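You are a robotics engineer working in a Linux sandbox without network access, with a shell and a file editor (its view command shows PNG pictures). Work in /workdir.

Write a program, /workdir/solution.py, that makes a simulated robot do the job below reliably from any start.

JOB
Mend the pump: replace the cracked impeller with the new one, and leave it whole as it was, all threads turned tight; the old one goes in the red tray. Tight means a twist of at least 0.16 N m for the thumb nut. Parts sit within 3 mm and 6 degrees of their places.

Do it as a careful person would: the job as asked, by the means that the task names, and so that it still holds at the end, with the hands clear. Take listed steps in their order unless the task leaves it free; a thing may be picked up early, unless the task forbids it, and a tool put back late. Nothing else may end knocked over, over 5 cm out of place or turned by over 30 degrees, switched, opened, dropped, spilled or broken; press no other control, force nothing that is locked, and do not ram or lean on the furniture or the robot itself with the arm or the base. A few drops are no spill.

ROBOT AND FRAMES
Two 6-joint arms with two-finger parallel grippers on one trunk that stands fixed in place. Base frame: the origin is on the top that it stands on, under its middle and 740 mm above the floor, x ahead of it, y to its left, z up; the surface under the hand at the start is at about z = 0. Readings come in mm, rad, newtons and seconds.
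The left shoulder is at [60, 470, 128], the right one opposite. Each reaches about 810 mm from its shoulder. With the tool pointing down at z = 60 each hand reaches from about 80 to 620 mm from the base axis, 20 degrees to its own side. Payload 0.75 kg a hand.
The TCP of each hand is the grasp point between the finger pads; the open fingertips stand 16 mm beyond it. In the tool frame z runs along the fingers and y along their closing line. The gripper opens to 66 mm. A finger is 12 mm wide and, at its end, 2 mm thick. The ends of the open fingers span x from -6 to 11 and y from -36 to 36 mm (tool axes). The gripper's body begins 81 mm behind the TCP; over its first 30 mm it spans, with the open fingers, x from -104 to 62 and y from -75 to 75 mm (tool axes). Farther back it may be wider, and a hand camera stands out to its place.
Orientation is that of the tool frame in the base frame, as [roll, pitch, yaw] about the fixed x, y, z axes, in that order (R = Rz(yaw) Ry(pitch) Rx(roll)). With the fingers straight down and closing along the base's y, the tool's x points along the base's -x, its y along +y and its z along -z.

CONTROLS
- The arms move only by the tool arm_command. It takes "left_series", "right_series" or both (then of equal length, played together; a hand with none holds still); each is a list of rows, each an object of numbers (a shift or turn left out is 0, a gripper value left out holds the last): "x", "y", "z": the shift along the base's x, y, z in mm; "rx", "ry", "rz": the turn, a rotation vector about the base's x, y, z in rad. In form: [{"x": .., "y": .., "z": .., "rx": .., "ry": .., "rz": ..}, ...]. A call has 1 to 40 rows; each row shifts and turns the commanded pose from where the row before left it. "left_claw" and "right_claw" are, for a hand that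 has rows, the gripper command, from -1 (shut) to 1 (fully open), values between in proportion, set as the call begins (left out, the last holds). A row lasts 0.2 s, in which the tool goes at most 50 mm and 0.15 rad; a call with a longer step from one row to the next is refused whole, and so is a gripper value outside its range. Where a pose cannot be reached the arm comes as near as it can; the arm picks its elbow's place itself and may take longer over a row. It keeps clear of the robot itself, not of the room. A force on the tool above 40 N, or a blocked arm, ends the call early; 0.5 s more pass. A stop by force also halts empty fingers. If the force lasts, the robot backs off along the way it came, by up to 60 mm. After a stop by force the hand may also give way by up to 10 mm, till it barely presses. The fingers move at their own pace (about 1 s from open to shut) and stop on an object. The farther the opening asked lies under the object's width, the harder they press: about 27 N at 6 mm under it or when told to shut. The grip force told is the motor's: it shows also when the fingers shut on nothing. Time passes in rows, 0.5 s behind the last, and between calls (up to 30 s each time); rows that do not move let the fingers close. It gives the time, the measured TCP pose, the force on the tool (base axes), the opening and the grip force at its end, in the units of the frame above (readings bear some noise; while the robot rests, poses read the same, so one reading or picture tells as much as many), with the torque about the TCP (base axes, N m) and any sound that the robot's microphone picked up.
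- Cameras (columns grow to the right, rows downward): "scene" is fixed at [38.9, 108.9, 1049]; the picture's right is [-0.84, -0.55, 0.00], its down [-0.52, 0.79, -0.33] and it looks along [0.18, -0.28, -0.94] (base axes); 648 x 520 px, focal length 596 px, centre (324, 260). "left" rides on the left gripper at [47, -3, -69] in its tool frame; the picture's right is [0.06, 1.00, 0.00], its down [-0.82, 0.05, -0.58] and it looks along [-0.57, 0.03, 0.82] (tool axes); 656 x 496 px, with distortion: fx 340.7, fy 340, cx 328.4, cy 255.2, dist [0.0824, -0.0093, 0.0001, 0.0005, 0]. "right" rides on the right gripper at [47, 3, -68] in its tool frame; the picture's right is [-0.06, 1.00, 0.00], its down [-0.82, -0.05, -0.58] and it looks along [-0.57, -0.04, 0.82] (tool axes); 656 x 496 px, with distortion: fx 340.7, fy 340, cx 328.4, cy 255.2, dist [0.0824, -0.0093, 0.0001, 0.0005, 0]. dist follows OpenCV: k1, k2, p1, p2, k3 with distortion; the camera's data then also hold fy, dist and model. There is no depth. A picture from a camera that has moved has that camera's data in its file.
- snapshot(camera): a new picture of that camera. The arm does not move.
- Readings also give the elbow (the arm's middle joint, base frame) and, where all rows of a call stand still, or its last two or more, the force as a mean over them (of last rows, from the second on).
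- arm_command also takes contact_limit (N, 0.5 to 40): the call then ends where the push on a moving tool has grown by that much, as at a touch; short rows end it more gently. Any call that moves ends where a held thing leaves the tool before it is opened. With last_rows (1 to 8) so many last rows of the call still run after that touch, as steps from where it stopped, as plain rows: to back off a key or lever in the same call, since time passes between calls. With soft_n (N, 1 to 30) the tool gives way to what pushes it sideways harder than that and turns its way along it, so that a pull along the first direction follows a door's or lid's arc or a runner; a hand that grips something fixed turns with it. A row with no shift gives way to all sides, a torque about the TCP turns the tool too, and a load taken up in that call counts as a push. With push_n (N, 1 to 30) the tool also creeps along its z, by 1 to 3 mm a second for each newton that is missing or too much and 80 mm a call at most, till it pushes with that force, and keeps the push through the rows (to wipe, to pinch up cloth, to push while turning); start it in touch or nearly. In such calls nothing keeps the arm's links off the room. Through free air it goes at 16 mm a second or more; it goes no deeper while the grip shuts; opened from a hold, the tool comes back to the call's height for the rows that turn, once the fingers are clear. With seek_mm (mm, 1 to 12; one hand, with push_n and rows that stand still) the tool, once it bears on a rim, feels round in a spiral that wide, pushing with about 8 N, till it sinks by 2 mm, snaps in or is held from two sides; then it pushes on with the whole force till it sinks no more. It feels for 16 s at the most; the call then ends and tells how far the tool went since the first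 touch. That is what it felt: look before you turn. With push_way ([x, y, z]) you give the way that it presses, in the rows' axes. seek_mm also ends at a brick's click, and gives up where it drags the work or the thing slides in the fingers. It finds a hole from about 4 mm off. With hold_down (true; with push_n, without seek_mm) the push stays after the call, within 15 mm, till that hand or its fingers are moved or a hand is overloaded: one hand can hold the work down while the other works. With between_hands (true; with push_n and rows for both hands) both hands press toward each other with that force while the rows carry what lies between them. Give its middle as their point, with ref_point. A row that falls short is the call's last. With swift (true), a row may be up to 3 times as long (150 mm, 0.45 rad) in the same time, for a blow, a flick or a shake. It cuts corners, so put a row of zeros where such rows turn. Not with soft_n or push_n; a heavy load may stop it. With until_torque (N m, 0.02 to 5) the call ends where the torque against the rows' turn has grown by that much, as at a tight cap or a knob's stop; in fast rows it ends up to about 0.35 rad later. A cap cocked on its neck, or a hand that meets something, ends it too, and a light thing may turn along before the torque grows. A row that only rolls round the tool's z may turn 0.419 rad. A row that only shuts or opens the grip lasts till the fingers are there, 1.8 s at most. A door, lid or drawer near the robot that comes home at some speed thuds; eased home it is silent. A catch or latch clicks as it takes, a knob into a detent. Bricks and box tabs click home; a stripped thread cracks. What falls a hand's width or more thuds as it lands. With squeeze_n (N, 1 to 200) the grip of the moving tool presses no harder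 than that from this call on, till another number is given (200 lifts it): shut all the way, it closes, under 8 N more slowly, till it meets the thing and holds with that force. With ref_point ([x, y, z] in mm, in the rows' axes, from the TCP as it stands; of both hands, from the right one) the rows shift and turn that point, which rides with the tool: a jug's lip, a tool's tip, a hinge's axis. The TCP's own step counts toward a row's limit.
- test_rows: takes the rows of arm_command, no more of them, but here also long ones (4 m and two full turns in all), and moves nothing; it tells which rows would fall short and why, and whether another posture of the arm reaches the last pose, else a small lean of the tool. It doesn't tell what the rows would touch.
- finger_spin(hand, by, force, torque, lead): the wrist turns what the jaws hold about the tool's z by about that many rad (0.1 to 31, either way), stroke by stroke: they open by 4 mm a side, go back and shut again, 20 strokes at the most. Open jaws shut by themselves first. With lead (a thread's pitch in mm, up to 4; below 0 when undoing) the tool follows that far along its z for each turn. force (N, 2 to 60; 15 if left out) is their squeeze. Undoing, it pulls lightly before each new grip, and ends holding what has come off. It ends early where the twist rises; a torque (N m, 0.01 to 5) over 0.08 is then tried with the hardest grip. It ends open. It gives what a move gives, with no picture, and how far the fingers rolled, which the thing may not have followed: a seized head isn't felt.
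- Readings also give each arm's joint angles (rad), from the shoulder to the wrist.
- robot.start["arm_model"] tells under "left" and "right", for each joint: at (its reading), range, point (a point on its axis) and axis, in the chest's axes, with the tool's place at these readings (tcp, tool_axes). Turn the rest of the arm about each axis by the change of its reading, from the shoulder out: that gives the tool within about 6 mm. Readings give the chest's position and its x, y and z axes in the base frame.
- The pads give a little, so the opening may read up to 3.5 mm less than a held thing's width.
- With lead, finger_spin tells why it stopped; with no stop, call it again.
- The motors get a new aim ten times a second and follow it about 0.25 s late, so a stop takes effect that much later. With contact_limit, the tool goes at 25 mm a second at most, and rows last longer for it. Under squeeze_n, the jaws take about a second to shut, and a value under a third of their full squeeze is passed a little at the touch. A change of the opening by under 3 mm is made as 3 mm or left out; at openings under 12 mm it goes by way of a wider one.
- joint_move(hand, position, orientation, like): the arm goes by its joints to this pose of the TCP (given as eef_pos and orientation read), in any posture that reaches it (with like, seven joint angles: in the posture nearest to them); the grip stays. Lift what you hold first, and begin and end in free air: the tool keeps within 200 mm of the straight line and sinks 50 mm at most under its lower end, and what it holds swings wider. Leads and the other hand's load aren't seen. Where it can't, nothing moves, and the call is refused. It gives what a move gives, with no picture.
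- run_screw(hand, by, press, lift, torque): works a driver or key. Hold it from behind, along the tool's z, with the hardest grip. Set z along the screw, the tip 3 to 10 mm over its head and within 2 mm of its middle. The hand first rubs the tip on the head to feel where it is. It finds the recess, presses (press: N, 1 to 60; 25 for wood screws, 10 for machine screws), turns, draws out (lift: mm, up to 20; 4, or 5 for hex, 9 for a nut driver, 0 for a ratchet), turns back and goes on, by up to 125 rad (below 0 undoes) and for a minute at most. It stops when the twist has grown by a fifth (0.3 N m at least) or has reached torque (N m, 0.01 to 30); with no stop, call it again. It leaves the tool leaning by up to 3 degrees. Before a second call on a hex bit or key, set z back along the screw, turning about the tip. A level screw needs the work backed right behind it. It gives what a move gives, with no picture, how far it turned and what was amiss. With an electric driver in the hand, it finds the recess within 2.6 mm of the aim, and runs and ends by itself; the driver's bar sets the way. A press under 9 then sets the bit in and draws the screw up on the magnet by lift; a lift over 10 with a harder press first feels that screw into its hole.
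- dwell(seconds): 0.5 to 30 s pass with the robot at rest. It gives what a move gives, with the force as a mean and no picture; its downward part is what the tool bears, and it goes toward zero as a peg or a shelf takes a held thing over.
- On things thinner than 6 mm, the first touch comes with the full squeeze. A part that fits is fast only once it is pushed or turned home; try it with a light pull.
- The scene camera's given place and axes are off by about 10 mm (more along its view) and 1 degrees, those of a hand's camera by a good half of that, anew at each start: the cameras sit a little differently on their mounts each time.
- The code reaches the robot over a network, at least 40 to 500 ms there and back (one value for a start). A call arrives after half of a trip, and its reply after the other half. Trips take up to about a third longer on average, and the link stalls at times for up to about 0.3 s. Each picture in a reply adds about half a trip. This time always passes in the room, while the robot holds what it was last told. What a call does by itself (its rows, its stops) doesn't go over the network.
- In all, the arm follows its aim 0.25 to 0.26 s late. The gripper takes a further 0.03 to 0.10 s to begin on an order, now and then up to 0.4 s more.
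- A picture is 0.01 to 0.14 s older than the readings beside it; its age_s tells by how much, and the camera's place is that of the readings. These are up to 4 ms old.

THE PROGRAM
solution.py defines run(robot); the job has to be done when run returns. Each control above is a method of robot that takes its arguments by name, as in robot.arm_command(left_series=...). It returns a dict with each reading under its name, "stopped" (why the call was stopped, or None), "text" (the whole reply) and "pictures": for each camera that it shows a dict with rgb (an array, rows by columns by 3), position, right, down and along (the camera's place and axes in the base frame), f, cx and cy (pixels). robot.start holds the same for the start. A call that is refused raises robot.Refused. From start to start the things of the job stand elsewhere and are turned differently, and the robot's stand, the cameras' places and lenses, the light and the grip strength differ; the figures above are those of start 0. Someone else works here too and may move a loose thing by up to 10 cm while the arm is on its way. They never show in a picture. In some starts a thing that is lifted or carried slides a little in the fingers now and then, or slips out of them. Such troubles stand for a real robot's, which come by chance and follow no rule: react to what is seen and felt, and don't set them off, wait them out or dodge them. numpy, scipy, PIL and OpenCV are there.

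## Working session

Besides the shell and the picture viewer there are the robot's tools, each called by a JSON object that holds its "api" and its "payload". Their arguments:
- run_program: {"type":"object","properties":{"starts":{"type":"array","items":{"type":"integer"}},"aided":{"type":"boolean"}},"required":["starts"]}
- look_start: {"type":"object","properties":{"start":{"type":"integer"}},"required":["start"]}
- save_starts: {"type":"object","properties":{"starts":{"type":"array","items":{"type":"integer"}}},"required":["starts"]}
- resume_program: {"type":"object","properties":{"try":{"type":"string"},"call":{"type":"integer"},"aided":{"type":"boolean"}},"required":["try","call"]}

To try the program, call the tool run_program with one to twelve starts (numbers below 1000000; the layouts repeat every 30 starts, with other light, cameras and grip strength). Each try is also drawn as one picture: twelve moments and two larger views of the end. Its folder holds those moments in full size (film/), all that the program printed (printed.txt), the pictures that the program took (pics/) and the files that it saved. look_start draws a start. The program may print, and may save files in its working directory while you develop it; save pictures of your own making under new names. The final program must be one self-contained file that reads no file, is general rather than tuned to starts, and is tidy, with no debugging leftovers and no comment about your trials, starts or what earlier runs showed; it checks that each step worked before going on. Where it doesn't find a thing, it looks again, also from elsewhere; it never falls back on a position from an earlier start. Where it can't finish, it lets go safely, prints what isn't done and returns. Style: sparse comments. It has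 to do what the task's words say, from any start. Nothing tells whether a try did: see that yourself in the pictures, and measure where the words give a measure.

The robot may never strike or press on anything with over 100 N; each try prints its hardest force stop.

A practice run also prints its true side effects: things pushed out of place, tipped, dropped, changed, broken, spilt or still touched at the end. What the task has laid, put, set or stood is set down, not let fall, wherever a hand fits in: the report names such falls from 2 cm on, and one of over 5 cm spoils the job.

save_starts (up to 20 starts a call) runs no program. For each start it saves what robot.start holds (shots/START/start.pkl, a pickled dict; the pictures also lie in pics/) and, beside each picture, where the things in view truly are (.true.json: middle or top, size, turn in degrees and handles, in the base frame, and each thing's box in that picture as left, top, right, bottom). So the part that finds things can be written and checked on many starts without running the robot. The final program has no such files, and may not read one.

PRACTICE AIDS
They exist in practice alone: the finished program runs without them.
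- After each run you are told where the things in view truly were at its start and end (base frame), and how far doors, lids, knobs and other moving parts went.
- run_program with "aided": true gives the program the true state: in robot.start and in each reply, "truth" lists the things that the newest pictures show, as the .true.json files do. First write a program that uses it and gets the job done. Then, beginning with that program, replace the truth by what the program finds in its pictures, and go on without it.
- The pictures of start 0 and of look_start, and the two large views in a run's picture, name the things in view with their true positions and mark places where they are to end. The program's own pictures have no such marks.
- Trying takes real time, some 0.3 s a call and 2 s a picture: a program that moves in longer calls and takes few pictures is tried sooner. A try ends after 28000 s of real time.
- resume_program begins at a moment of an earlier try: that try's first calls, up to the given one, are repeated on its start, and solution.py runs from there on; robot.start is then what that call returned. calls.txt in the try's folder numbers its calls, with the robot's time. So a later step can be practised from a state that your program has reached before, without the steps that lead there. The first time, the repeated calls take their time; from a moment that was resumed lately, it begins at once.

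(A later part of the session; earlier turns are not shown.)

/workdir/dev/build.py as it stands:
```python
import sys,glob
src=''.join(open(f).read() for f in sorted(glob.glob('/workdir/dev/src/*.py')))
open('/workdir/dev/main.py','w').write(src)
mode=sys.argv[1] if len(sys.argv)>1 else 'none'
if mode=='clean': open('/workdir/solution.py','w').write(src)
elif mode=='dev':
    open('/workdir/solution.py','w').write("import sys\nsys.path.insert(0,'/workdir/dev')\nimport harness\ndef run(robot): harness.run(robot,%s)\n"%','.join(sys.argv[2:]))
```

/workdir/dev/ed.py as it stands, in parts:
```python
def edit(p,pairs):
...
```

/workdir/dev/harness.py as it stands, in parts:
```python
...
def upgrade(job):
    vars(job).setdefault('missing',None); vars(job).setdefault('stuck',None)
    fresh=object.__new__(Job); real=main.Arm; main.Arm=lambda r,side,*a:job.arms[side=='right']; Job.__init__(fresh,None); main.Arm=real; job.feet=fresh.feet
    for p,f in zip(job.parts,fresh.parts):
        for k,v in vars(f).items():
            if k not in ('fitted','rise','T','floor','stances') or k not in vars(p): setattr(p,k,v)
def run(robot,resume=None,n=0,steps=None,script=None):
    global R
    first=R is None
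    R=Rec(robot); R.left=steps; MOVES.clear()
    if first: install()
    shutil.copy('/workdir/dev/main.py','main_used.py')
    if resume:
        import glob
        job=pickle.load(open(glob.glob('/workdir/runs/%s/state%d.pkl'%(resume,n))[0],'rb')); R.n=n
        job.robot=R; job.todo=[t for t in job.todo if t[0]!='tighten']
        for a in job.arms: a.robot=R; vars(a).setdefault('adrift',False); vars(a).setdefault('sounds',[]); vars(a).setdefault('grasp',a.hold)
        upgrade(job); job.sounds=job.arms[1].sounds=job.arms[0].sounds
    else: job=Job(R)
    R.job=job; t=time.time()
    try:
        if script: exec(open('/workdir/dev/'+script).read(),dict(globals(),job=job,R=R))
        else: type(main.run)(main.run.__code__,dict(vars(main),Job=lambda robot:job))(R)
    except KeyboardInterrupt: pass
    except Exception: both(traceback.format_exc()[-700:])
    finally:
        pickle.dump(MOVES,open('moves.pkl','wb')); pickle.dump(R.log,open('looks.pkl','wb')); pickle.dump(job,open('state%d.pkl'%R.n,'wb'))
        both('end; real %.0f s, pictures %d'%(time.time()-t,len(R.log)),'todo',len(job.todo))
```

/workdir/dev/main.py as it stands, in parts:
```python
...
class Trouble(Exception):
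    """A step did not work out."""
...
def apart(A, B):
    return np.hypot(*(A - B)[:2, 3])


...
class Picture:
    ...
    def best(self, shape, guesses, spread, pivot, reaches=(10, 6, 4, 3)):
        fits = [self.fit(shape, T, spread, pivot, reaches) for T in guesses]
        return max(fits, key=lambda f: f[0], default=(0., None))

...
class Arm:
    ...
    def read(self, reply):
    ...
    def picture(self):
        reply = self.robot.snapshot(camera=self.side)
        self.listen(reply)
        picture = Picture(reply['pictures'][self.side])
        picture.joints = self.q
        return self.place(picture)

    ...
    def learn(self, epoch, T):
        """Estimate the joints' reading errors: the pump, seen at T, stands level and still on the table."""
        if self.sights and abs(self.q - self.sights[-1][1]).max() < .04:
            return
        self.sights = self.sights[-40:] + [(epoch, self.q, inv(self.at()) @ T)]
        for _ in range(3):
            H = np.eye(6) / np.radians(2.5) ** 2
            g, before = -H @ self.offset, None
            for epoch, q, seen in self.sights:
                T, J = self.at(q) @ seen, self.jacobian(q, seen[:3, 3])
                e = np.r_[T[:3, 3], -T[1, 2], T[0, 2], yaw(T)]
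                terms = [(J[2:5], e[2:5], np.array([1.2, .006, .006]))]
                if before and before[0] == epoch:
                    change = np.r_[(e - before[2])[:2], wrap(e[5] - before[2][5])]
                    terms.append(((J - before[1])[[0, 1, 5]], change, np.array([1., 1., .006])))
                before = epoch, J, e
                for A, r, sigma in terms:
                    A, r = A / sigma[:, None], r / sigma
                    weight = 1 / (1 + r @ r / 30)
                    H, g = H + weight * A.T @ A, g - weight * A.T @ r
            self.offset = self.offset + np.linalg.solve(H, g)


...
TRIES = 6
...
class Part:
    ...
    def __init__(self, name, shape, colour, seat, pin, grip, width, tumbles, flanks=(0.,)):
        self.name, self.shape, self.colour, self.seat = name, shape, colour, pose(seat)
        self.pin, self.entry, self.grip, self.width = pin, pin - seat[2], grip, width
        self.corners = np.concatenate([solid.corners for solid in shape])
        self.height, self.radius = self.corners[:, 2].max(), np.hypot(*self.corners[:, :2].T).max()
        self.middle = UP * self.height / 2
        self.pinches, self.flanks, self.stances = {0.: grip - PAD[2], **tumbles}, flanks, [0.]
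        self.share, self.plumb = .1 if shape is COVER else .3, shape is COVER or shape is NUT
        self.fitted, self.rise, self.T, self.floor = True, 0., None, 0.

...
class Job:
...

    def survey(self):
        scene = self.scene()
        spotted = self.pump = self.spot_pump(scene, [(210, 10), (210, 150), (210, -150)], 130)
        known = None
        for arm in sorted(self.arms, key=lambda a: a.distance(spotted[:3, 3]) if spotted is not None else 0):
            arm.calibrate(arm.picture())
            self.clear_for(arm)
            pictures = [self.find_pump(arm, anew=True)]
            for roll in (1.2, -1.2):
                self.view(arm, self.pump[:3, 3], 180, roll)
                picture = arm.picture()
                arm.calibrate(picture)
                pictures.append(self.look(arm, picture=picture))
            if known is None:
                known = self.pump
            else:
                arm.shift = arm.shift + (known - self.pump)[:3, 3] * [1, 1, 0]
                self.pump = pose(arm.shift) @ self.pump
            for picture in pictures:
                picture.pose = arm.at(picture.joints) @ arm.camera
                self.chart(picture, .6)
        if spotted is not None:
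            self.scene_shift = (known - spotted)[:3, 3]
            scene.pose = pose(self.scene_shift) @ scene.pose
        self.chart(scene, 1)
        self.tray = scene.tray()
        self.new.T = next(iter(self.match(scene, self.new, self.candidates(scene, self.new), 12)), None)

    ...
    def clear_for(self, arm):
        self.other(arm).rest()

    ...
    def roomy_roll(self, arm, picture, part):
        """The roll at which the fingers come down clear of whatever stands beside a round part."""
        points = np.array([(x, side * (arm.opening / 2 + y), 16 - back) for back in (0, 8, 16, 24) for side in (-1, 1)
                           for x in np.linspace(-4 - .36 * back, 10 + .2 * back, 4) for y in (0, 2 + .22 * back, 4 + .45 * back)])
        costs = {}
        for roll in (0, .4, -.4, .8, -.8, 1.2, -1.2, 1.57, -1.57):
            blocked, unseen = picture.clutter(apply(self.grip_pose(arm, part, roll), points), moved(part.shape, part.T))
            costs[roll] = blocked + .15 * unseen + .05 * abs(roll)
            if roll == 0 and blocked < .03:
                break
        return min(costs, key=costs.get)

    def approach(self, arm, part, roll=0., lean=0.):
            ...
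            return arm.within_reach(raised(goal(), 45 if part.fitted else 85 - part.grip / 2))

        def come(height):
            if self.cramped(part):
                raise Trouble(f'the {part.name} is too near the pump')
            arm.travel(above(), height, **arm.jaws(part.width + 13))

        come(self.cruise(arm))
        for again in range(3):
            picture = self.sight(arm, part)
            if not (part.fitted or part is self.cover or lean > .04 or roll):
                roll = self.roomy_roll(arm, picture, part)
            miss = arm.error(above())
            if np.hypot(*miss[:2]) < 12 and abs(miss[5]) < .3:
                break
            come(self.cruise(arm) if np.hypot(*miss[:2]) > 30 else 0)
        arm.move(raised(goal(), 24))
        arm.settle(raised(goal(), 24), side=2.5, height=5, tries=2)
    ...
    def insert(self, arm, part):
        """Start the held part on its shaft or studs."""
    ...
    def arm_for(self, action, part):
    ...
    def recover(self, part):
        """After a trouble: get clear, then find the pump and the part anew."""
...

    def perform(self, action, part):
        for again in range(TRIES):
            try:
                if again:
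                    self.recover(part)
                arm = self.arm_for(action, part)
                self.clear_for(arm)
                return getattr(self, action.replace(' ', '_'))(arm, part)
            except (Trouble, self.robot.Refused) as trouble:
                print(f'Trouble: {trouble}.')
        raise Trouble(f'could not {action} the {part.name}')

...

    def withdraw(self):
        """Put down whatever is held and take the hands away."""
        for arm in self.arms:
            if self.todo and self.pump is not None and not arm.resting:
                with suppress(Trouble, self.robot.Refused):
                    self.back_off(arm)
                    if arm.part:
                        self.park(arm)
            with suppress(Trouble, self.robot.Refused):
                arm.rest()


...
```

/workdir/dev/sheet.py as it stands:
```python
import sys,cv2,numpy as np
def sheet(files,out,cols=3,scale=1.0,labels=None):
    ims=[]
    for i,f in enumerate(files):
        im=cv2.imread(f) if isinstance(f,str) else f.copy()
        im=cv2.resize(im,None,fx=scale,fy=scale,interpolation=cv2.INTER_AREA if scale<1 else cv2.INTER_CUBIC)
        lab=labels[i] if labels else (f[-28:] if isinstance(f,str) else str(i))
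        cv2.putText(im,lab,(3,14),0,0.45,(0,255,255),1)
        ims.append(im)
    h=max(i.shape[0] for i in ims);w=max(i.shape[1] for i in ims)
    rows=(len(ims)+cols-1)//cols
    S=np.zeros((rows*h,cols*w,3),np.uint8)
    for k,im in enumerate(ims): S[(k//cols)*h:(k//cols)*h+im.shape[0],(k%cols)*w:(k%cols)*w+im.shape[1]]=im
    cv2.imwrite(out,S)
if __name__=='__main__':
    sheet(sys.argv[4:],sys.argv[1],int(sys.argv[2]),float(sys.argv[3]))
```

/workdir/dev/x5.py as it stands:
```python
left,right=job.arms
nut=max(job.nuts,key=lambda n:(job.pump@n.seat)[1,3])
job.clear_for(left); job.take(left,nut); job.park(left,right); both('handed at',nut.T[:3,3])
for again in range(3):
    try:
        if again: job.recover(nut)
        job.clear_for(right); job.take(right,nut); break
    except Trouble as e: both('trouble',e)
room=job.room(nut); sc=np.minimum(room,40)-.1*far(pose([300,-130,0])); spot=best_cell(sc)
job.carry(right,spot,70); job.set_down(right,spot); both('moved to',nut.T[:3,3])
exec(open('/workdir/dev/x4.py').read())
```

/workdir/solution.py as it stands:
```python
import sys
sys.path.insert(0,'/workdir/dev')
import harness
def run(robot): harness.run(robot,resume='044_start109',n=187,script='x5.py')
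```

```bash
cd /workdir/dev; cat > an37.py <<'EOF'
from lv import *
rows=[]
for f in sorted(glob.glob('/workdir/runs/0[34]*/state18.pkl')):
    j=pickle.load(open(f,'rb'))
    rows.append((np.hypot(*j.scene_shift[:2]),j.scene_shift[2],max(np.linalg.norm(a.shift) for a in j.arms)))
rows=np.array(rows); print(len(rows)); print(np.sort(rows[:,0])[-12:],np.sort(abs(rows[:,1]))[-5:],np.sort(rows[:,2])[-12:])
EOF
python an37.py; grep -hE "^ ?[0-9]+ +[0-9]+ +look" ../runs/044_*/log.txt | head -0; cat ../runs/045_start123/printed.txt ../runs/045_start128/printed.txt; sed -n '937p;1140p' main.py
```

```text
24
[14.4 17.1 17.5 17.6 17.7 19.1 20.1 22.7 23.5 35.4 35.4 37.5] [22.6 24.3 26.7 27.1 38.3] [15.4 15.9 16.6 17.2 17.9 20.5 20.8 21.8 22.4 22.8 22.8 24.5]
Trouble: the pump is not where it was.
Trouble: the pump is not where it was.
            score, T = picture.best(shape, [self.pump, *also, *guesses], (6, 6, 6, .04, .04, .1), pivot, (12, 8, 5, 3, 3))
                           for x in np.linspace(-4 - .36 * back, 10 + .2 * back, 4) for y in (0, 2 + .22 * back, 4 + .45 * back)])
```

```bash
cd /workdir/dev; cat > /tmp/e.py <<'EOF'
from ed import edit
edit('d_job.py',[
('''            if known is None:
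                known = self.pump
            else:
                arm.shift''','''            if any(T is not None and apart(T, self.pump) > most for T, most in ((known, 45), (spotted, 70))):
                raise Trouble('the pump has moved')
            if known is None:
                known = self.pump
            else:
                arm.shift'''),
('''    def survey(self):
        scene''','''    def survey(self):
        """Chart the table, and bring the cameras and both arms to agree on where the pump is."""
        scene'''),
('''            score, T = picture.best(shape, [self.pump, *also, *guesses], (6, 6, 6, .04, .04, .1), pivot, (12, 8, 5, 3, 3))
''','''            guesses = [self.pump, *also, *guesses]
            score, T = picture.best(shape, guesses, (6, 6, 6, .04, .04, .1), pivot, (12, 8, 5, 3, 3))
'''),
('''        points = np.array([(x, side * (arm.opening / 2 + y), 16 - back) for back in (0, 8, 16, 24) for side in (-1, 1)
                           for x in np.linspace(-4 - .36 * back, 10 + .2 * back, 4) for y in (0, 2 + .22 * back, 4 + .45 * back)])
''','''        points = [(x, side * (arm.opening / 2 + y), 16 - back) for back in (0, 8, 16, 24) for side in (-1, 1)
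                  for x in np.linspace(-4 - .36 * back, 10 + .2 * back, 4) for y in np.linspace(0, 4 + .45 * back, 3)]
'''),
(('''    def perform(self, action, part):''','''    def withdraw(self):'''),'''    def persist(self, task, attempt):
        for again in range(TRIES):
            try:
                return attempt(again)
            except (Trouble, self.robot.Refused) as trouble:
                print(f'Trouble: {trouble}.')
        raise Trouble(f'could not {task}')

    def perform(self, action, part):
        def attempt(again):
            if again:
                self.recover(part)
            arm = self.arm_for(action, part)
            self.clear_for(arm)
            getattr(self, action.replace(' ', '_'))(arm, part)

        self.persist(f'{action} the {part.name}', attempt)

    def work(self):
        self.persist('find the pump', lambda again: self.survey())
        while self.todo:
            self.perform(*self.todo[0])
            del self.todo[0]

'''),
])
s=open('harness.py').read()
s=s.replace("        upgrade(job); job.sounds=","        Job.survey=lambda s:None\n        upgrade(job); job.sounds=")
open('harness.py','w').write(s)
EOF
cat ed.py; PYTHONPATH=. python /tmp/e.py; python build.py none; tail -60 main.py; python - <<'EOF'
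import ast,re
src=open('/workdir/dev/main.py').read()
t=ast.parse(src)
names=[n.name for n in ast.walk(t) if isinstance(n,(ast.FunctionDef,ast.ClassDef))]+[x.id for n in t.body if isinstance(n,ast.Assign) for tt in n.targets for x in ast.walk(tt) if isinstance(x,ast.Name)]
print([n for n in set(names) if len(re.findall(r'\b%s\b'%n,src))<2])
attrs={n.attr for n in ast.walk(t) if isinstance(n,ast.Attribute) and isinstance(n.ctx,ast.Store)}
loads={n.attr for n in ast.walk(t) if isinstance(n,ast.Attribute) and isinstance(n.ctx,ast.Load)}
print(attrs-loads)
for f in ast.walk(t):
    if isinstance(f,ast.FunctionDef):
        st={n.id for n in ast.walk(f) if isinstance(n,ast.Name) and isinstance(n.ctx,ast.Store)}|{a.arg for a in f.args.args}
        ld={n.id for n in ast.walk(f) if isinstance(n,ast.Name) and isinstance(n.ctx,ast.Load)}
        if st-ld-{'_','self'}: print(f.name,st-ld-{'_','self'})
print([(i+1,len(l)) for i,l in enumerate(src.split('\n')) if len(l)>120])
EOF
```

```text
def edit(p,pairs):
    p='/workdir/dev/src/'+p; s=open(p).read()
    for a,b in pairs:
        if isinstance(a,tuple):
            i=s.index(a[0]); j=s.index(a[1],i) if a[1] else len(s); s=s[:i]+b+s[j:]
        else:
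            assert s.count(a)==1,(s.count(a),a); s=s.replace(a,b)
    open(p,'w').write(s)
        if arm.adrift:
            arm.jump(arm.q)

    def recover(self, part):
        """After a trouble: get clear, then find the pump and the part anew."""
        busy = [arm for arm in self.arms if not arm.resting]
        for arm in busy:
            self.back_off(arm)
        self.missing = None if any(arm.part for arm in self.arms) else part
        self.find_pump((busy or self.arms)[0])
        if self.missing:
            self.check_seat(part)
            if not part.fitted:
                part.stances = list(part.pinches)
                self.search(part)
                self.stand_up(part)

    def persist(self, task, attempt):
        for again in range(TRIES):
            try:
                return attempt(again)
            except (Trouble, self.robot.Refused) as trouble:
                print(f'Trouble: {trouble}.')
        raise Trouble(f'could not {task}')

    def perform(self, action, part):
        def attempt(again):
            if again:
                self.recover(part)
            arm = self.arm_for(action, part)
            self.clear_for(arm)
            getattr(self, action.replace(' ', '_'))(arm, part)

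        self.persist(f'{action} the {part.name}', attempt)

    def work(self):
        self.persist('find the pump', lambda again: self.survey())
        while self.todo:
            self.perform(*self.todo[0])
            del self.todo[0]

    def withdraw(self):
        """Put down whatever is held and take the hands away."""
        for arm in self.arms:
            if self.todo and self.pump is not None and not arm.resting:
                with suppress(Trouble, self.robot.Refused):
                    self.back_off(arm)
                    if arm.part:
                        self.park(arm)
            with suppress(Trouble, self.robot.Refused):
                arm.rest()


def run(robot):
    job = Job(robot)
    try:
        job.work()
    except (Trouble, robot.Refused) as trouble:
        print(f'Stopped: {trouble}. Not done:', ', '.join(f'{action} the {part.name}' for action, part in job.todo))
    job.withdraw()
['take_off']
{'pin'}
approach {'again'}
[]
```

```bash
cd /workdir/dev; cat > /tmp/e.py <<'EOF'
from ed import edit
edit('d_job.py',[
('''        self.pin, self.entry, self.grip, self.width = pin, pin - seat[2], grip, width''','''        self.entry, self.grip, self.width = pin - seat[2], grip, width'''),
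('''        for again in range(3):
            picture = self.sight''','''        for _ in range(3):
            picture = self.sight'''),
])
EOF
PYTHONPATH=. python /tmp/e.py; python build.py clean; grep -n "\.pin\b" main.py; python -c "
import sys; sys.path.insert(0,'/workdir'); import solution, pickle
class R: start=pickle.load(open('/workdir/shots/3/start.pkl','rb'))
j=solution.Job(R); print('ok', j.feet.sum())"; cp ../solution.py solution_055.py; rm -rf src_055; cp -r src src_055
```

```text
ok 5603
```

{"api": "run_program", "payload": {"starts": [132,133,134,135,136,137,138,139,140,141,142,143]}}

```text
start 132: the program ran to its end; ended at 687 s after 417 calls; force stops 0; side effects: none; picture: runs/055_start132/film.png
truly, at the start (base frame, mm): drain pump middle [167.0, 105.0, 49.0], turned -96.0 degrees; new impeller middle [211.0, 328.0, 20.0], turned 180.0 degrees; pump cover middle [161.0, 105.0, 100.0], turned -96.0 degrees; shaft cap middle [161.0, 105.0, 96.0], turned -96.0 degrees; thumb nut middle [167.0, 157.0, 93.0], turned -96.0 degrees; thumb nut middle [156.0, 54.0, 93.0], turned -96.0 degrees; red tray top [167.0, -157.0, 4.0], turned -85.0 degrees; small red t-shirt middle [396.0, 254.0, 11.0], its own corners (two of the hem, then the upper outer ends) [[505.0, 281.0, 12.0], [505.0, 207.0, 8.0], [426.0, 188.0, 9.0], [424.0, 319.0, 11.0]], the middle of its top edge [508.0, 259.0, 8.0], 27% lying open; spares tray middle [211.0, 328.0, 7.0], turned -90.0 degrees; red tray middle [167.0, -157.0, 7.0], turned -85.0 degrees; pump leaflet middle [550.0, -120.0, 133.0], turned -90.0 degrees
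truly, at the end (base frame, mm): drain pump middle [164.0, 101.0, 49.0], turned -92.0 degrees; pump cover middle [160.0, 101.0, 100.0], turned -92.0 degrees; shaft cap middle [159.0, 101.0, 96.0], turned -92.0 degrees; thumb nut middle [161.0, 153.0, 93.0], turned 157.0 degrees; thumb nut middle [157.0, 49.0, 93.0], turned 159.0 degrees; cracked impeller middle [165.0, -159.0, 20.0], turned -94.0 degrees; red tray top [167.0, -157.0, 4.0], turned -85.0 degrees; spares tray middle [211.0, 328.0, 7.0], turned -90.0 degrees; small red t-shirt middle [396.0, 254.0, 11.0], its own corners (two of the hem, then the upper outer ends) [[505.0, 281.0, 12.0], [505.0, 207.0, 8.0], [426.0, 188.0, 9.0], [424.0, 319.0, 11.0]], the middle of its top edge [508.0, 259.0, 8.0], 27% lying open; red tray middle [167.0, -157.0, 7.0], turned -85.0 degrees
Thumb nut tightened with 0.33 N m.
Thumb nut tightened with 0.41 N m.

start 133: the program ran to its end; ended at 754 s after 478 calls; force stops 0; side effects: none; picture: runs/055_start133/film.png
truly, at the start (base frame, mm): drain pump middle [168.0, 13.0, 49.0], turned -112.0 degrees; new impeller middle [88.0, 237.0, 20.0], turned -164.0 degrees; pump cover middle [163.0, 15.0, 100.0], turned -112.0 degrees; shaft cap middle [163.0, 15.0, 96.0], turned -112.0 degrees; thumb nut middle [182.0, 64.0, 93.0], turned -112.0 degrees; thumb nut middle [144.0, -33.0, 93.0], turned -112.0 degrees; red tray top [74.0, -190.0, 4.0], turned -68.0 degrees; pump leaflet middle [454.0, -166.0, 133.0], turned -89.0 degrees; small red t-shirt middle [296.0, 204.0, 11.0], its own corners (two of the hem, then the upper outer ends) [[405.0, 231.0, 12.0], [405.0, 157.0, 8.0], [326.0, 138.0, 9.0], [324.0, 269.0, 11.0]], the middle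 of its top edge [408.0, 209.0, 8.0], 27% lying open; red tray middle [74.0, -190.0, 7.0], turned -68.0 degrees; spares tray middle [88.0, 237.0, 7.0], turned -74.0 degrees
truly, at the end (base frame, mm): drain pump middle [174.0, 11.0, 49.0], turned -112.0 degrees; pump cover middle [169.0, 12.0, 100.0], turned -113.0 degrees; shaft cap middle [169.0, 13.0, 96.0], turned -90.0 degrees; thumb nut middle [189.0, 61.0, 93.0], turned 134.0 degrees; thumb nut middle [150.0, -35.0, 93.0], turned 140.0 degrees; cracked impeller middle [74.0, -188.0, 20.0], turned -101.0 degrees; red tray top [74.0, -190.0, 4.0], turned -68.0 degrees; small red t-shirt middle [296.0, 204.0, 11.0], its own corners (two of the hem, then the upper outer ends) [[405.0, 231.0, 12.0], [405.0, 157.0, 8.0], [326.0, 138.0, 9.0], [324.0, 269.0, 11.0]], the middle of its top edge [408.0, 209.0, 8.0], 27% lying open; spares tray middle [88.0, 237.0, 7.0], turned -74.0 degrees; pump leaflet middle [454.0, -166.0, 133.0], turned -89.0 degrees; red tray middle [74.0, -190.0, 7.0], turned -68.0 degrees
Thumb nut tightened with 0.32 N m.
Trouble: the thumb nut is not where it was.
Thumb nut tightened with 0.40 N m.

start 134: the program ran to its end; ended at 733 s after 443 calls; force stops 0; side effects: none; picture: runs/055_start134/film.png
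truly, at the start (base frame, mm): drain pump middle [230.0, -26.0, 49.0], turned -126.0 degrees; new impeller middle [211.0, 255.0, 20.0], turned -167.0 degrees; pump cover middle [226.0, -23.0, 100.0], turned -126.0 degrees; shaft cap middle [226.0, -23.0, 96.0], turned -126.0 degrees; thumb nut middle [256.0, 19.0, 93.0], turned -126.0 degrees; thumb nut middle [196.0, -65.0, 93.0], turned -126.0 degrees; red tray top [191.0, -265.0, 4.0], turned -101.0 degrees; red tray middle [191.0, -265.0, 7.0], turned -101.0 degrees; pump leaflet middle [550.0, -170.0, 133.0], turned -90.0 degrees; small red t-shirt middle [396.0, 204.0, 11.0], its own corners (two of the hem, then the upper outer ends) [[505.0, 231.0, 12.0], [505.0, 157.0, 8.0], [426.0, 138.0, 9.0], [424.0, 269.0, 11.0]], the middle of its top edge [508.0, 209.0, 8.0], 27% lying open; spares tray middle [211.0, 255.0, 7.0], turned -77.0 degrees
truly, at the end (base frame, mm): drain pump middle [232.0, -25.0, 49.0], turned -126.0 degrees; pump cover middle [228.0, -21.0, 100.0], turned -126.0 degrees; thumb nut middle [259.0, 20.0, 93.0], turned 123.0 degrees; thumb nut middle [197.0, -64.0, 93.0], turned 153.0 degrees; cracked impeller middle [190.0, -266.0, 20.0], turned -141.0 degrees; red tray top [191.0, -265.0, 4.0], turned -101.0 degrees; spares tray middle [211.0, 255.0, 7.0], turned -77.0 degrees; red tray middle [191.0, -265.0, 7.0], turned -101.0 degrees; small red t-shirt middle [396.0, 204.0, 11.0], its own corners (two of the hem, then the upper outer ends) [[505.0, 231.0, 12.0], [505.0, 157.0, 8.0], [426.0, 138.0, 9.0], [424.0, 269.0, 11.0]], the middle of its top edge [508.0, 209.0, 8.0], 27% lying open; pump leaflet middle [550.0, -170.0, 133.0], turned -90.0 degrees
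Thumb nut tightened with 0.34 N m.
Thumb nut tightened with 0.33 N m.

start 135: the program ran to its end; ended at 682 s after 437 calls; force stops 0; side effects: none; picture: runs/055_start135/film.png
truly, at the start (base frame, mm): drain pump middle [126.0, 86.0, 49.0], turned -109.0 degrees; new impeller middle [203.0, 316.0, 20.0], turned -152.0 degrees; pump cover middle [121.0, 88.0, 100.0], turned -109.0 degrees; shaft cap middle [121.0, 88.0, 96.0], turned -109.0 degrees; thumb nut middle [138.0, 137.0, 93.0], turned -109.0 degrees; thumb nut middle [104.0, 39.0, 93.0], turned -109.0 degrees; red tray top [195.0, -150.0, 4.0], turned -65.0 degrees; small red t-shirt middle [396.0, 254.0, 11.0], its own corners (two of the hem, then the upper outer ends) [[505.0, 281.0, 12.0], [505.0, 207.0, 8.0], [426.0, 188.0, 9.0], [424.0, 319.0, 11.0]], the middle of its top edge [508.0, 259.0, 8.0], 27% lying open; spares tray middle [203.0, 316.0, 7.0], turned -62.0 degrees; pump leaflet middle [552.0, -111.0, 133.0], turned -89.0 degrees; red tray middle [195.0, -150.0, 7.0], turned -65.0 degrees
truly, at the end (base frame, mm): drain pump middle [123.0, 85.0, 49.0], turned -105.0 degrees; pump cover middle [118.0, 85.0, 100.0], turned -105.0 degrees; shaft cap middle [118.0, 86.0, 96.0], turned -103.0 degrees; thumb nut middle [131.0, 136.0, 93.0], turned 137.0 degrees; thumb nut middle [104.0, 36.0, 93.0], turned -78.0 degrees; cracked impeller middle [193.0, -148.0, 20.0], turned -124.0 degrees; red tray top [195.0, -149.0, 4.0], turned -65.0 degrees; spares tray middle [203.0, 316.0, 7.0], turned -62.0 degrees; small red t-shirt middle [396.0, 254.0, 11.0], its own corners (two of the hem, then the upper outer ends) [[505.0, 281.0, 12.0], [505.0, 207.0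, 8.0], [426.0, 188.0, 9.0], [424.0, 319.0, 11.0]], the middle of its top edge [508.0, 259.0, 8.0], 27% lying open; red tray middle [195.0, -149.0, 7.0], turned -65.0 degrees
Thumb nut tightened with 0.35 N m.
Thumb nut tightened with 0.36 N m.

start 136: the program ran to its end; ended at 737 s after 440 calls; force stops 0; side effects: none; picture: runs/055_start136/film.png
truly, at the start (base frame, mm): drain pump middle [215.0, 19.0, 49.0], turned -27.0 degrees; new impeller middle [182.0, 269.0, 20.0], turned 151.0 degrees; pump cover middle [213.0, 14.0, 100.0], turned -27.0 degrees; thumb nut middle [167.0, 38.0, 93.0], turned -27.0 degrees; thumb nut middle [259.0, -9.0, 93.0], turned -27.0 degrees; red tray top [202.0, -241.0, 4.0], turned -124.0 degrees; small red t-shirt middle [396.0, 204.0, 11.0], its own corners (two of the hem, then the upper outer ends) [[505.0, 231.0, 12.0], [505.0, 157.0, 8.0], [426.0, 138.0, 9.0], [424.0, 269.0, 11.0]], the middle of its top edge [508.0, 209.0, 8.0], 27% lying open; pump leaflet middle [550.0, -170.0, 133.0], turned -90.0 degrees; red tray middle [202.0, -241.0, 7.0], turned -124.0 degrees; spares tray middle [182.0, 269.0, 7.0], turned -119.0 degrees
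truly, at the end (base frame, mm): drain pump middle [215.0, 19.0, 49.0], turned -26.0 degrees; pump cover middle [213.0, 14.0, 100.0], turned -26.0 degrees; thumb nut middle [166.0, 37.0, 93.0], turned -134.0 degrees; thumb nut middle [259.0, -9.0, 93.0], turned -107.0 degrees; cracked impeller middle [201.0, -240.0, 20.0], turned -42.0 degrees; red tray top [202.0, -241.0, 4.0], turned -124.0 degrees; spares tray middle [182.0, 269.0, 7.0], turned -119.0 degrees; red tray middle [202.0, -241.0, 7.0], turned -124.0 degrees; small red t-shirt middle [396.0, 204.0, 11.0], its own corners (two of the hem, then the upper outer ends) [[505.0, 231.0, 12.0], [505.0, 157.0, 8.0], [426.0, 138.0, 9.0], [424.0, 269.0, 11.0]], the middle of its top edge [508.0, 209.0, 8.0], 27% lying open; pump leaflet middle [550.0, -170.0, 133.0], turned -90.0 degrees
Thumb nut tightened with 0.34 N m.
Thumb nut tightened with 0.36 N m.

start 137: the program ran to its end; ended at 743 s after 499 calls; force stops 0; side effects: none; picture: runs/055_start137/film.png
truly, at the start (base frame, mm): drain pump middle [265.0, 58.0, 49.0], turned -60.0 degrees; new impeller middle [215.0, 257.0, 20.0], turned 177.0 degrees; pump cover middle [260.0, 55.0, 100.0], turned -60.0 degrees; thumb nut middle [234.0, 100.0, 93.0], turned -60.0 degrees; thumb nut middle [286.0, 10.0, 93.0], turned -60.0 degrees; red tray top [211.0, -211.0, 4.0], turned -129.0 degrees; pump leaflet middle [550.0, -120.0, 133.0], turned -90.0 degrees; small red t-shirt middle [396.0, 254.0, 11.0], its own corners (two of the hem, then the upper outer ends) [[505.0, 281.0, 12.0], [505.0, 207.0, 8.0], [426.0, 188.0, 9.0], [424.0, 319.0, 11.0]], the middle of its top edge [508.0, 259.0, 8.0], 27% lying open; red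 tray middle [211.0, -211.0, 7.0], turned -129.0 degrees; spares tray middle [215.0, 257.0, 7.0], turned -93.0 degrees
truly, at the end (base frame, mm): drain pump middle [267.0, 51.0, 49.0], turned -60.0 degrees; new impeller middle [263.0, 49.0, 73.0], turned 171.0 degrees; pump cover middle [263.0, 47.0, 100.0], turned -60.0 degrees; shaft cap middle [263.0, 48.0, 96.0], turned -57.0 degrees; thumb nut middle [237.0, 94.0, 93.0], turned -173.0 degrees; thumb nut middle [289.0, 3.0, 93.0], turned 154.0 degrees; cracked impeller middle [210.0, -208.0, 20.0], turned -66.0 degrees; red tray top [211.0, -211.0, 4.0], turned -128.0 degrees; spares tray middle [216.0, 257.0, 7.0], turned -93.0 degrees; red tray middle [211.0, -211.0, 7.0], turned -128.0 degrees; small red t-shirt middle [396.0, 254.0, 11.0], its own corners (two of the hem, then the upper outer ends) [[505.0, 281.0, 12.0], [505.0, 207.0, 8.0], [426.0, 188.0, 9.0], [424.0, 319.0, 11.0]], the middle of its top edge [508.0, 259.0, 8.0], 27% lying open
Thumb nut tightened with 0.35 N m.
Thumb nut tightened with 0.38 N m.

start 138: the program ran to its end; ended at 710 s after 429 calls; force stops 0; side effects: none; picture: runs/055_start138/film.png
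truly, at the start (base frame, mm): drain pump middle [185.0, 94.0, 49.0], turned -104.0 degrees; new impeller middle [202.0, 284.0, 20.0], turned 173.0 degrees; pump cover middle [180.0, 96.0, 100.0], turned -104.0 degrees; thumb nut middle [193.0, 146.0, 93.0], turned -104.0 degrees; thumb nut middle [167.0, 45.0, 93.0], turned -104.0 degrees; red tray top [184.0, -216.0, 4.0], turned -80.0 degrees; small red t-shirt middle [396.0, 254.0, 11.0], its own corners (two of the hem, then the upper outer ends) [[505.0, 281.0, 12.0], [505.0, 207.0, 8.0], [426.0, 188.0, 9.0], [424.0, 319.0, 11.0]], the middle of its top edge [508.0, 259.0, 8.0], 27% lying open; pump leaflet middle [550.0, -120.0, 133.0], turned -90.0 degrees; red tray middle [184.0, -216.0, 7.0], turned -80.0 degrees; spares tray middle [202.0, 284.0, 7.0], turned -97.0 degrees
truly, at the end (base frame, mm): drain pump middle [191.0, 94.0, 49.0], turned -101.0 degrees; pump cover middle [187.0, 94.0, 100.0], turned -101.0 degrees; thumb nut middle [196.0, 146.0, 93.0], turned 148.0 degrees; thumb nut middle [176.0, 44.0, 93.0], turned 162.0 degrees; cracked impeller middle [180.0, -214.0, 20.0], turned -112.0 degrees; red tray top [185.0, -215.0, 4.0], turned -80.0 degrees; spares tray middle [202.0, 284.0, 7.0], turned -97.0 degrees; red tray middle [185.0, -215.0, 7.0], turned -80.0 degrees; small red t-shirt middle [396.0, 254.0, 11.0], its own corners (two of the hem, then the upper outer ends) [[505.0, 281.0, 12.0], [505.0, 207.0, 8.0], [426.0, 188.0, 9.0], [424.0, 319.0, 11.0]], the middle of its top edge [508.0, 259.0, 8.0], 27% lying open
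Thumb nut tightened with 0.31 N m.
Thumb nut tightened with 0.32 N m.

start 139: the program ran to its end; ended at 759 s after 471 calls; force stops 0; side effects: none; picture: runs/055_start139/film.png
truly, at the start (base frame, mm): drain pump middle [178.0, 49.0, 49.0], turned -118.0 degrees; new impeller middle [260.0, 273.0, 20.0], turned -180.0 degrees; pump cover middle [174.0, 51.0, 100.0], turned -118.0 degrees; shaft cap middle [174.0, 51.0, 96.0], turned -118.0 degrees; thumb nut middle [199.0, 97.0, 93.0], turned -118.0 degrees; thumb nut middle [149.0, 5.0, 93.0], turned -118.0 degrees; red tray top [252.0, -230.0, 4.0], turned -67.0 degrees; red tray middle [252.0, -230.0, 7.0], turned -67.0 degrees; pump leaflet middle [599.0, -164.0, 133.0], turned -90.0 degrees; spares tray middle [260.0, 273.0, 7.0], turned -90.0 degrees; small red t-shirt middle [446.0, 204.0, 11.0], its own corners (two of the hem, then the upper outer ends) [[555.0, 231.0, 12.0], [555.0, 157.0, 8.0], [476.0, 138.0, 9.0], [474.0, 269.0, 11.0]], the middle of its top edge [558.0, 209.0, 8.0], 27% lying open
truly, at the end (base frame, mm): drain pump middle [174.0, 49.0, 49.0], turned -119.0 degrees; pump cover middle [169.0, 51.0, 100.0], turned -120.0 degrees; shaft cap middle [170.0, 51.0, 96.0], turned -178.0 degrees; thumb nut middle [195.0, 97.0, 93.0], turned 136.0 degrees; thumb nut middle [144.0, 6.0, 93.0], turned 132.0 degrees; cracked impeller middle [250.0, -230.0, 20.0], turned -151.0 degrees; red tray top [252.0, -230.0, 4.0], turned -67.0 degrees; spares tray middle [260.0, 273.0, 7.0], turned -90.0 degrees; red tray middle [252.0, -230.0, 7.0], turned -67.0 degrees; small red t-shirt middle [446.0, 204.0, 11.0], its own corners (two of the hem, then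 the upper outer ends) [[555.0, 231.0, 12.0], [555.0, 157.0, 8.0], [476.0, 138.0, 9.0], [474.0, 269.0, 11.0]], the middle of its top edge [558.0, 209.0, 8.0], 27% lying open
Trouble: the new impeller is not on its seat.
Trouble: the shaft cap is not where it was.
Thumb nut tightened with 0.33 N m.
Thumb nut tightened with 0.34 N m.

start 140: the program ran to its end; ended at 847 s after 431 calls; force stops 0; side effects: none; picture: runs/055_start140/film.png
truly, at the start (base frame, mm): drain pump middle [179.0, -48.0, 49.0], turned -54.0 degrees; new impeller middle [165.0, 200.0, 20.0], turned -178.0 degrees; pump cover middle [175.0, -51.0, 100.0], turned -54.0 degrees; thumb nut middle [144.0, -9.0, 93.0], turned -54.0 degrees; thumb nut middle [206.0, -93.0, 93.0], turned -54.0 degrees; red tray top [118.0, -222.0, 4.0], turned -96.0 degrees; small red t-shirt middle [346.0, 204.0, 11.0], its own corners (two of the hem, then the upper outer ends) [[455.0, 231.0, 12.0], [455.0, 157.0, 8.0], [376.0, 138.0, 9.0], [374.0, 269.0, 11.0]], the middle of its top edge [458.0, 209.0, 8.0], 27% lying open; pump leaflet middle [506.0, -182.0, 133.0], turned -90.0 degrees; red tray middle [118.0, -222.0, 7.0], turned -96.0 degrees; spares tray middle [165.0, 200.0, 7.0], turned -88.0 degrees
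truly, at the end (base frame, mm): drain pump middle [184.0, -43.0, 49.0], turned -50.0 degrees; pump cover middle [180.0, -45.0, 100.0], turned -50.0 degrees; thumb nut middle [147.0, -7.0, 93.0], turned -158.0 degrees; thumb nut middle [214.0, -86.0, 93.0], turned -160.0 degrees; cracked impeller middle [118.0, -219.0, 20.0], turned -49.0 degrees; red tray top [118.0, -222.0, 4.0], turned -96.0 degrees; spares tray middle [165.0, 200.0, 7.0], turned -88.0 degrees; small red t-shirt middle [346.0, 204.0, 11.0], its own corners (two of the hem, then the upper outer ends) [[455.0, 231.0, 12.0], [455.0, 157.0, 8.0], [376.0, 138.0, 9.0], [374.0, 269.0, 11.0]], the middle of its top edge [458.0, 209.0, 8.0], 27% lying open; red tray middle [118.0, -222.0, 7.0], turned -96.0 degrees; pump leaflet middle [506.0, -182.0, 133.0], turned -90.0 degrees
Thumb nut tightened with 0.37 N m.
Thumb nut tightened with 0.36 N m.

start 141: the program ran to its end; ended at 738 s after 477 calls; force stops 0; side effects: none; picture: runs/055_start141/film.png
truly, at the start (base frame, mm): drain pump middle [253.0, 43.0, 49.0], turned -89.0 degrees; new impeller middle [218.0, 284.0, 20.0], turned -175.0 degrees; pump cover middle [248.0, 43.0, 100.0], turned -89.0 degrees; thumb nut middle [247.0, 95.0, 93.0], turned -89.0 degrees; thumb nut middle [249.0, -9.0, 93.0], turned -89.0 degrees; red tray top [244.0, -216.0, 4.0], turned -112.0 degrees; red tray middle [244.0, -216.0, 7.0], turned -112.0 degrees; small red t-shirt middle [446.0, 254.0, 11.0], its own corners (two of the hem, then the upper outer ends) [[555.0, 281.0, 12.0], [555.0, 207.0, 8.0], [476.0, 188.0, 9.0], [474.0, 319.0, 11.0]], the middle of its top edge [558.0, 259.0, 8.0], 27% lying open; spares tray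 middle [218.0, 284.0, 7.0], turned -85.0 degrees; pump leaflet middle [600.0, -120.0, 133.0], turned -90.0 degrees
truly, at the end (base frame, mm): drain pump middle [258.0, 54.0, 49.0], turned -82.0 degrees; pump cover middle [253.0, 54.0, 100.0], turned -82.0 degrees; thumb nut middle [246.0, 105.0, 93.0], turned 176.0 degrees; thumb nut middle [260.0, 2.0, 93.0], turned 165.0 degrees; cracked impeller middle [242.0, -214.0, 20.0], turned -105.0 degrees; red tray top [244.0, -216.0, 4.0], turned -112.0 degrees; spares tray middle [218.0, 284.0, 7.0], turned -85.0 degrees; red tray middle [244.0, -216.0, 7.0], turned -112.0 degrees; small red t-shirt middle [446.0, 254.0, 11.0], its own corners (two of the hem, then the upper outer ends) [[555.0, 281.0, 12.0], [555.0, 207.0, 8.0], [476.0, 188.0, 9.0], [474.0, 319.0, 11.0]], the middle of its top edge [558.0, 259.0, 8.0], 27% lying open
Thumb nut tightened with 0.31 N m.
Thumb nut tightened with 0.31 N m.

start 142: the program ran to its end; ended at 833 s after 458 calls; force stops 0; side effects: none; picture: runs/055_start142/film.png
truly, at the start (base frame, mm): drain pump middle [164.0, 93.0, 49.0], turned -93.0 degrees; new impeller middle [240.0, 336.0, 20.0], turned 165.0 degrees; pump cover middle [159.0, 94.0, 100.0], turned -93.0 degrees; thumb nut middle [162.0, 145.0, 93.0], turned -93.0 degrees; thumb nut middle [155.0, 42.0, 93.0], turned -93.0 degrees; red tray top [262.0, -207.0, 4.0], turned -79.0 degrees; spares tray middle [240.0, 336.0, 7.0], turned -105.0 degrees; red tray middle [262.0, -207.0, 7.0], turned -79.0 degrees; small red t-shirt middle [446.0, 254.0, 11.0], its own corners (two of the hem, then the upper outer ends) [[555.0, 281.0, 12.0], [555.0, 207.0, 8.0], [476.0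, 188.0, 9.0], [474.0, 319.0, 11.0]], the middle of its top edge [558.0, 259.0, 8.0], 27% lying open; pump leaflet middle [601.0, -122.0, 133.0], turned -89.0 degrees
truly, at the end (base frame, mm): drain pump middle [161.0, 94.0, 49.0], turned -93.0 degrees; pump cover middle [155.0, 95.0, 100.0], turned -93.0 degrees; shaft cap middle [156.0, 94.0, 96.0], turned -93.0 degrees; thumb nut middle [159.0, 146.0, 93.0], turned 108.0 degrees; thumb nut middle [153.0, 42.0, 93.0], turned 163.0 degrees; cracked impeller middle [261.0, -205.0, 20.0], turned -119.0 degrees; red tray top [262.0, -207.0, 4.0], turned -79.0 degrees; spares tray middle [240.0, 336.0, 7.0], turned -105.0 degrees; red tray middle [262.0, -207.0, 7.0], turned -79.0 degrees; small red t-shirt middle [446.0, 254.0, 11.0], its own corners (two of the hem, then the upper outer ends) [[555.0, 281.0, 12.0], [555.0, 207.0, 8.0], [476.0, 188.0, 9.0], [474.0, 319.0, 11.0]], the middle of its top edge [558.0, 259.0, 8.0], 27% lying open
Thumb nut tightened with 0.41 N m.
Thumb nut tightened with 0.32 N m.

start 143: the program ran to its end; ended at 847 s after 423 calls; force stops 0; side effects: none; picture: runs/055_start143/film.png
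truly, at the start (base frame, mm): drain pump middle [197.0, -71.0, 49.0], turned 69.0 degrees; new impeller middle [95.0, -285.0, 20.0], turned -11.0 degrees; pump cover middle [202.0, -73.0, 100.0], turned 69.0 degrees; shaft cap middle [202.0, -73.0, 96.0], turned 69.0 degrees; thumb nut middle [183.0, -122.0, 93.0], turned 69.0 degrees; thumb nut middle [220.0, -25.0, 93.0], turned 69.0 degrees; red tray top [68.0, 156.0, 4.0], turned 82.0 degrees; spares tray middle [95.0, -285.0, 7.0], turned 79.0 degrees; red tray middle [68.0, 156.0, 7.0], turned 82.0 degrees
truly, at the end (base frame, mm): drain pump middle [206.0, -69.0, 49.0], turned 73.0 degrees; new impeller middle [211.0, -71.0, 73.0], turned -16.0 degrees; pump cover middle [210.0, -70.0, 100.0], turned 73.0 degrees; shaft cap middle [211.0, -71.0, 96.0], turned 74.0 degrees; thumb nut middle [196.0, -121.0, 93.0], turned -25.0 degrees; thumb nut middle [226.0, -21.0, 93.0], turned -28.0 degrees; cracked impeller middle [68.0, 158.0, 20.0], turned 66.0 degrees; red tray top [68.0, 156.0, 4.0], turned 82.0 degrees; spares tray middle [95.0, -285.0, 7.0], turned 79.0 degrees; red tray middle [68.0, 156.0, 7.0], turned 82.0 degrees
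Thumb nut tightened with 0.31 N m.
Thumb nut tightened with 0.38 N m.
```

```bash
cd /workdir; cmp solution.py dev/solution_055.py && echo same; ls runs/055_start139; ls runs/055_start139/pics | wc -l; sed -n 1,3p runs/055_start139/calls.txt | cut -c1-200; grep -nE "snapshot" runs/055_start139/calls.txt | awk '{printf "%s ", $1" "$2" "$3}' | cut -c1-1800
```

```text
same
calls.txt
film
film.png
pics
printed.txt
solution.py
242
1 1.8 s joint_move
2 3.7 s joint_move
3 3.8 s snapshot
3:3 3.8 s 4:4 4.5 s 6:6 9.0 s 8:8 12.7 s 10:10 16.6 s 11:11 17.2 s 14:14 24.6 s 16:16 28.2 s 18:18 32.3 s 21:21 42.0 s 24:24 46.0 s 34:34 63.1 s 37:37 71.8 s 40:40 80.3 s 43:43 89.0 s 46:46 97.6 s 49:49 107.0 s 52:52 112.8 s 54:54 114.6 s 56:56 121.2 s 62:62 129.2 s 64:64 135.3 s 67:67 139.2 s 76:76 155.6 s 83:83 167.9 s 89:89 179.7 s 92:92 188.2 s 95:95 196.9 s 98:98 205.4 s 107:107 216.8 s 109:109 218.6 s 111:111 226.3 s 119:119 236.4 s 121:121 241.2 s 124:124 245.5 s 129:129 251.1 s 131:131 258.5 s 137:137 266.6 s 139:139 273.0 s 142:142 276.7 s 147:147 281.6 s 149:149 286.5 s 155:155 294.6 s 158:158 299.8 s 160:160 304.4 s 165:165 309.9 s 169:169 315.4 s 171:171 320.5 s 173:173 323.4 s 179:179 331.2 s 182:182 336.1 s 185:185 340.3 s 189:189 344.9 s 191:191 349.4 s 198:198 355.4 s 202:202 358.7 s 208:208 366.9 s 212:212 371.7 s 214:214 374.8 s 216:216 376.5 s 219:219 380.7 s 226:226 388.8 s 228:228 392.9 s 231:231 397.3 s 235:235 405.2 s 237:237 408.1 s 239:239 412.3 s 241:241 414.7 s 243:243 418.2 s 245:245 420.5 s 247:247 423.3 s 249:249 425.7 s 252:252 430.1 s 256:256 434.7 s 258:258 439.4 s 261:261 442.1 s 264:264 444.3 s 272:272 452.8 s 274:274 458.4 s 277:277 462.6 s 281:281 467.4 s 283:283 473.4 s 287:287 477.4 s 289:289 478.8 s 291:291 480.9 s 294:294 483.4 s 299:299 489.9 s 301:301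 494.5 s 304:304 498.9 s 308:308 503.6 s 310:310 508.4 s 312:312 510.2 s 315:315 512.7 s 320:320 520.8 s 326:326 532.7 s 332:332 544.4 s 340:340 558.3 s 346:346 569.8 s 352:352 581.3 s 360:360 594.9 s 372:372 609.1 s 374:374 613.3 s 377:377 617.7 s 381:381 622.5 s 383:383 628.2 s 388:388 632.6 s 392:392 635.8 s 394:394 637.4 s 397:397 640.0 s 401:401 643.1 s 406:406 651.5 s 412:412 663.9 s 422:422 679.6 s 428:428 691.1 s 437:437 707.4 s 443:443 719.3 s 455:455 738.6 s 470:470 756.3
```

View /workdir/runs/055_start139/film.png

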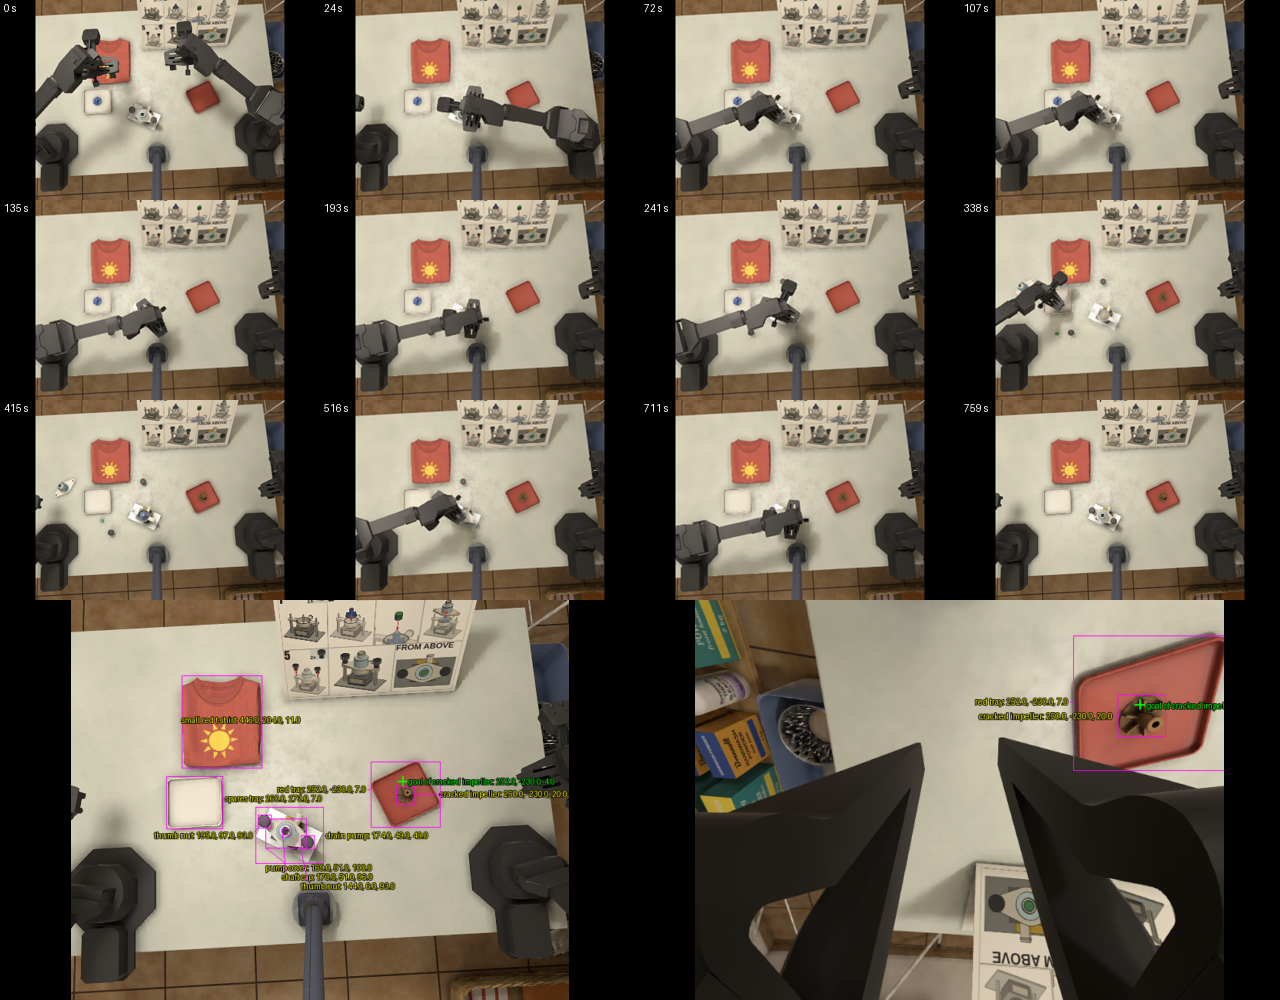

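```bash
cd /workdir; cat > dev/pv.py <<'EOF'
# sheet of the pictures of a clean run: pv.py run cols scale lo-hi (call numbers)
import sys,glob,os,cv2,re
from sheet import sheet
d=glob.glob('/workdir/runs/%03d_start%s'%(int(sys.argv[1].split('.')[0]),sys.argv[1].split('.')[1]))[0]
calls=[int(l.split()[0]) for l in open(d+'/calls.txt') if 'snapshot' in l]
F=sorted(glob.glob(d+'/pics/*.png'),key=lambda f:int(os.path.basename(f).split('_')[0]))[-len(calls):]
lo,hi=map(int,sys.argv[4].split('-')); s=float(sys.argv[3])
sel=[(n,f) for n,f in zip(calls,F) if lo<=n<=hi]
sheet([cv2.resize(cv2.imread(f),(int(656*s),int(496*s)),interpolation=cv2.INTER_AREA) for n,f in sel],'/workdir/dev/a.png',int(sys.argv[2]),1,[str(n) for n,f in sel])
EOF
cd dev; python pv.py 55.139 5 .45 198-258
```

```text
(no output)
```

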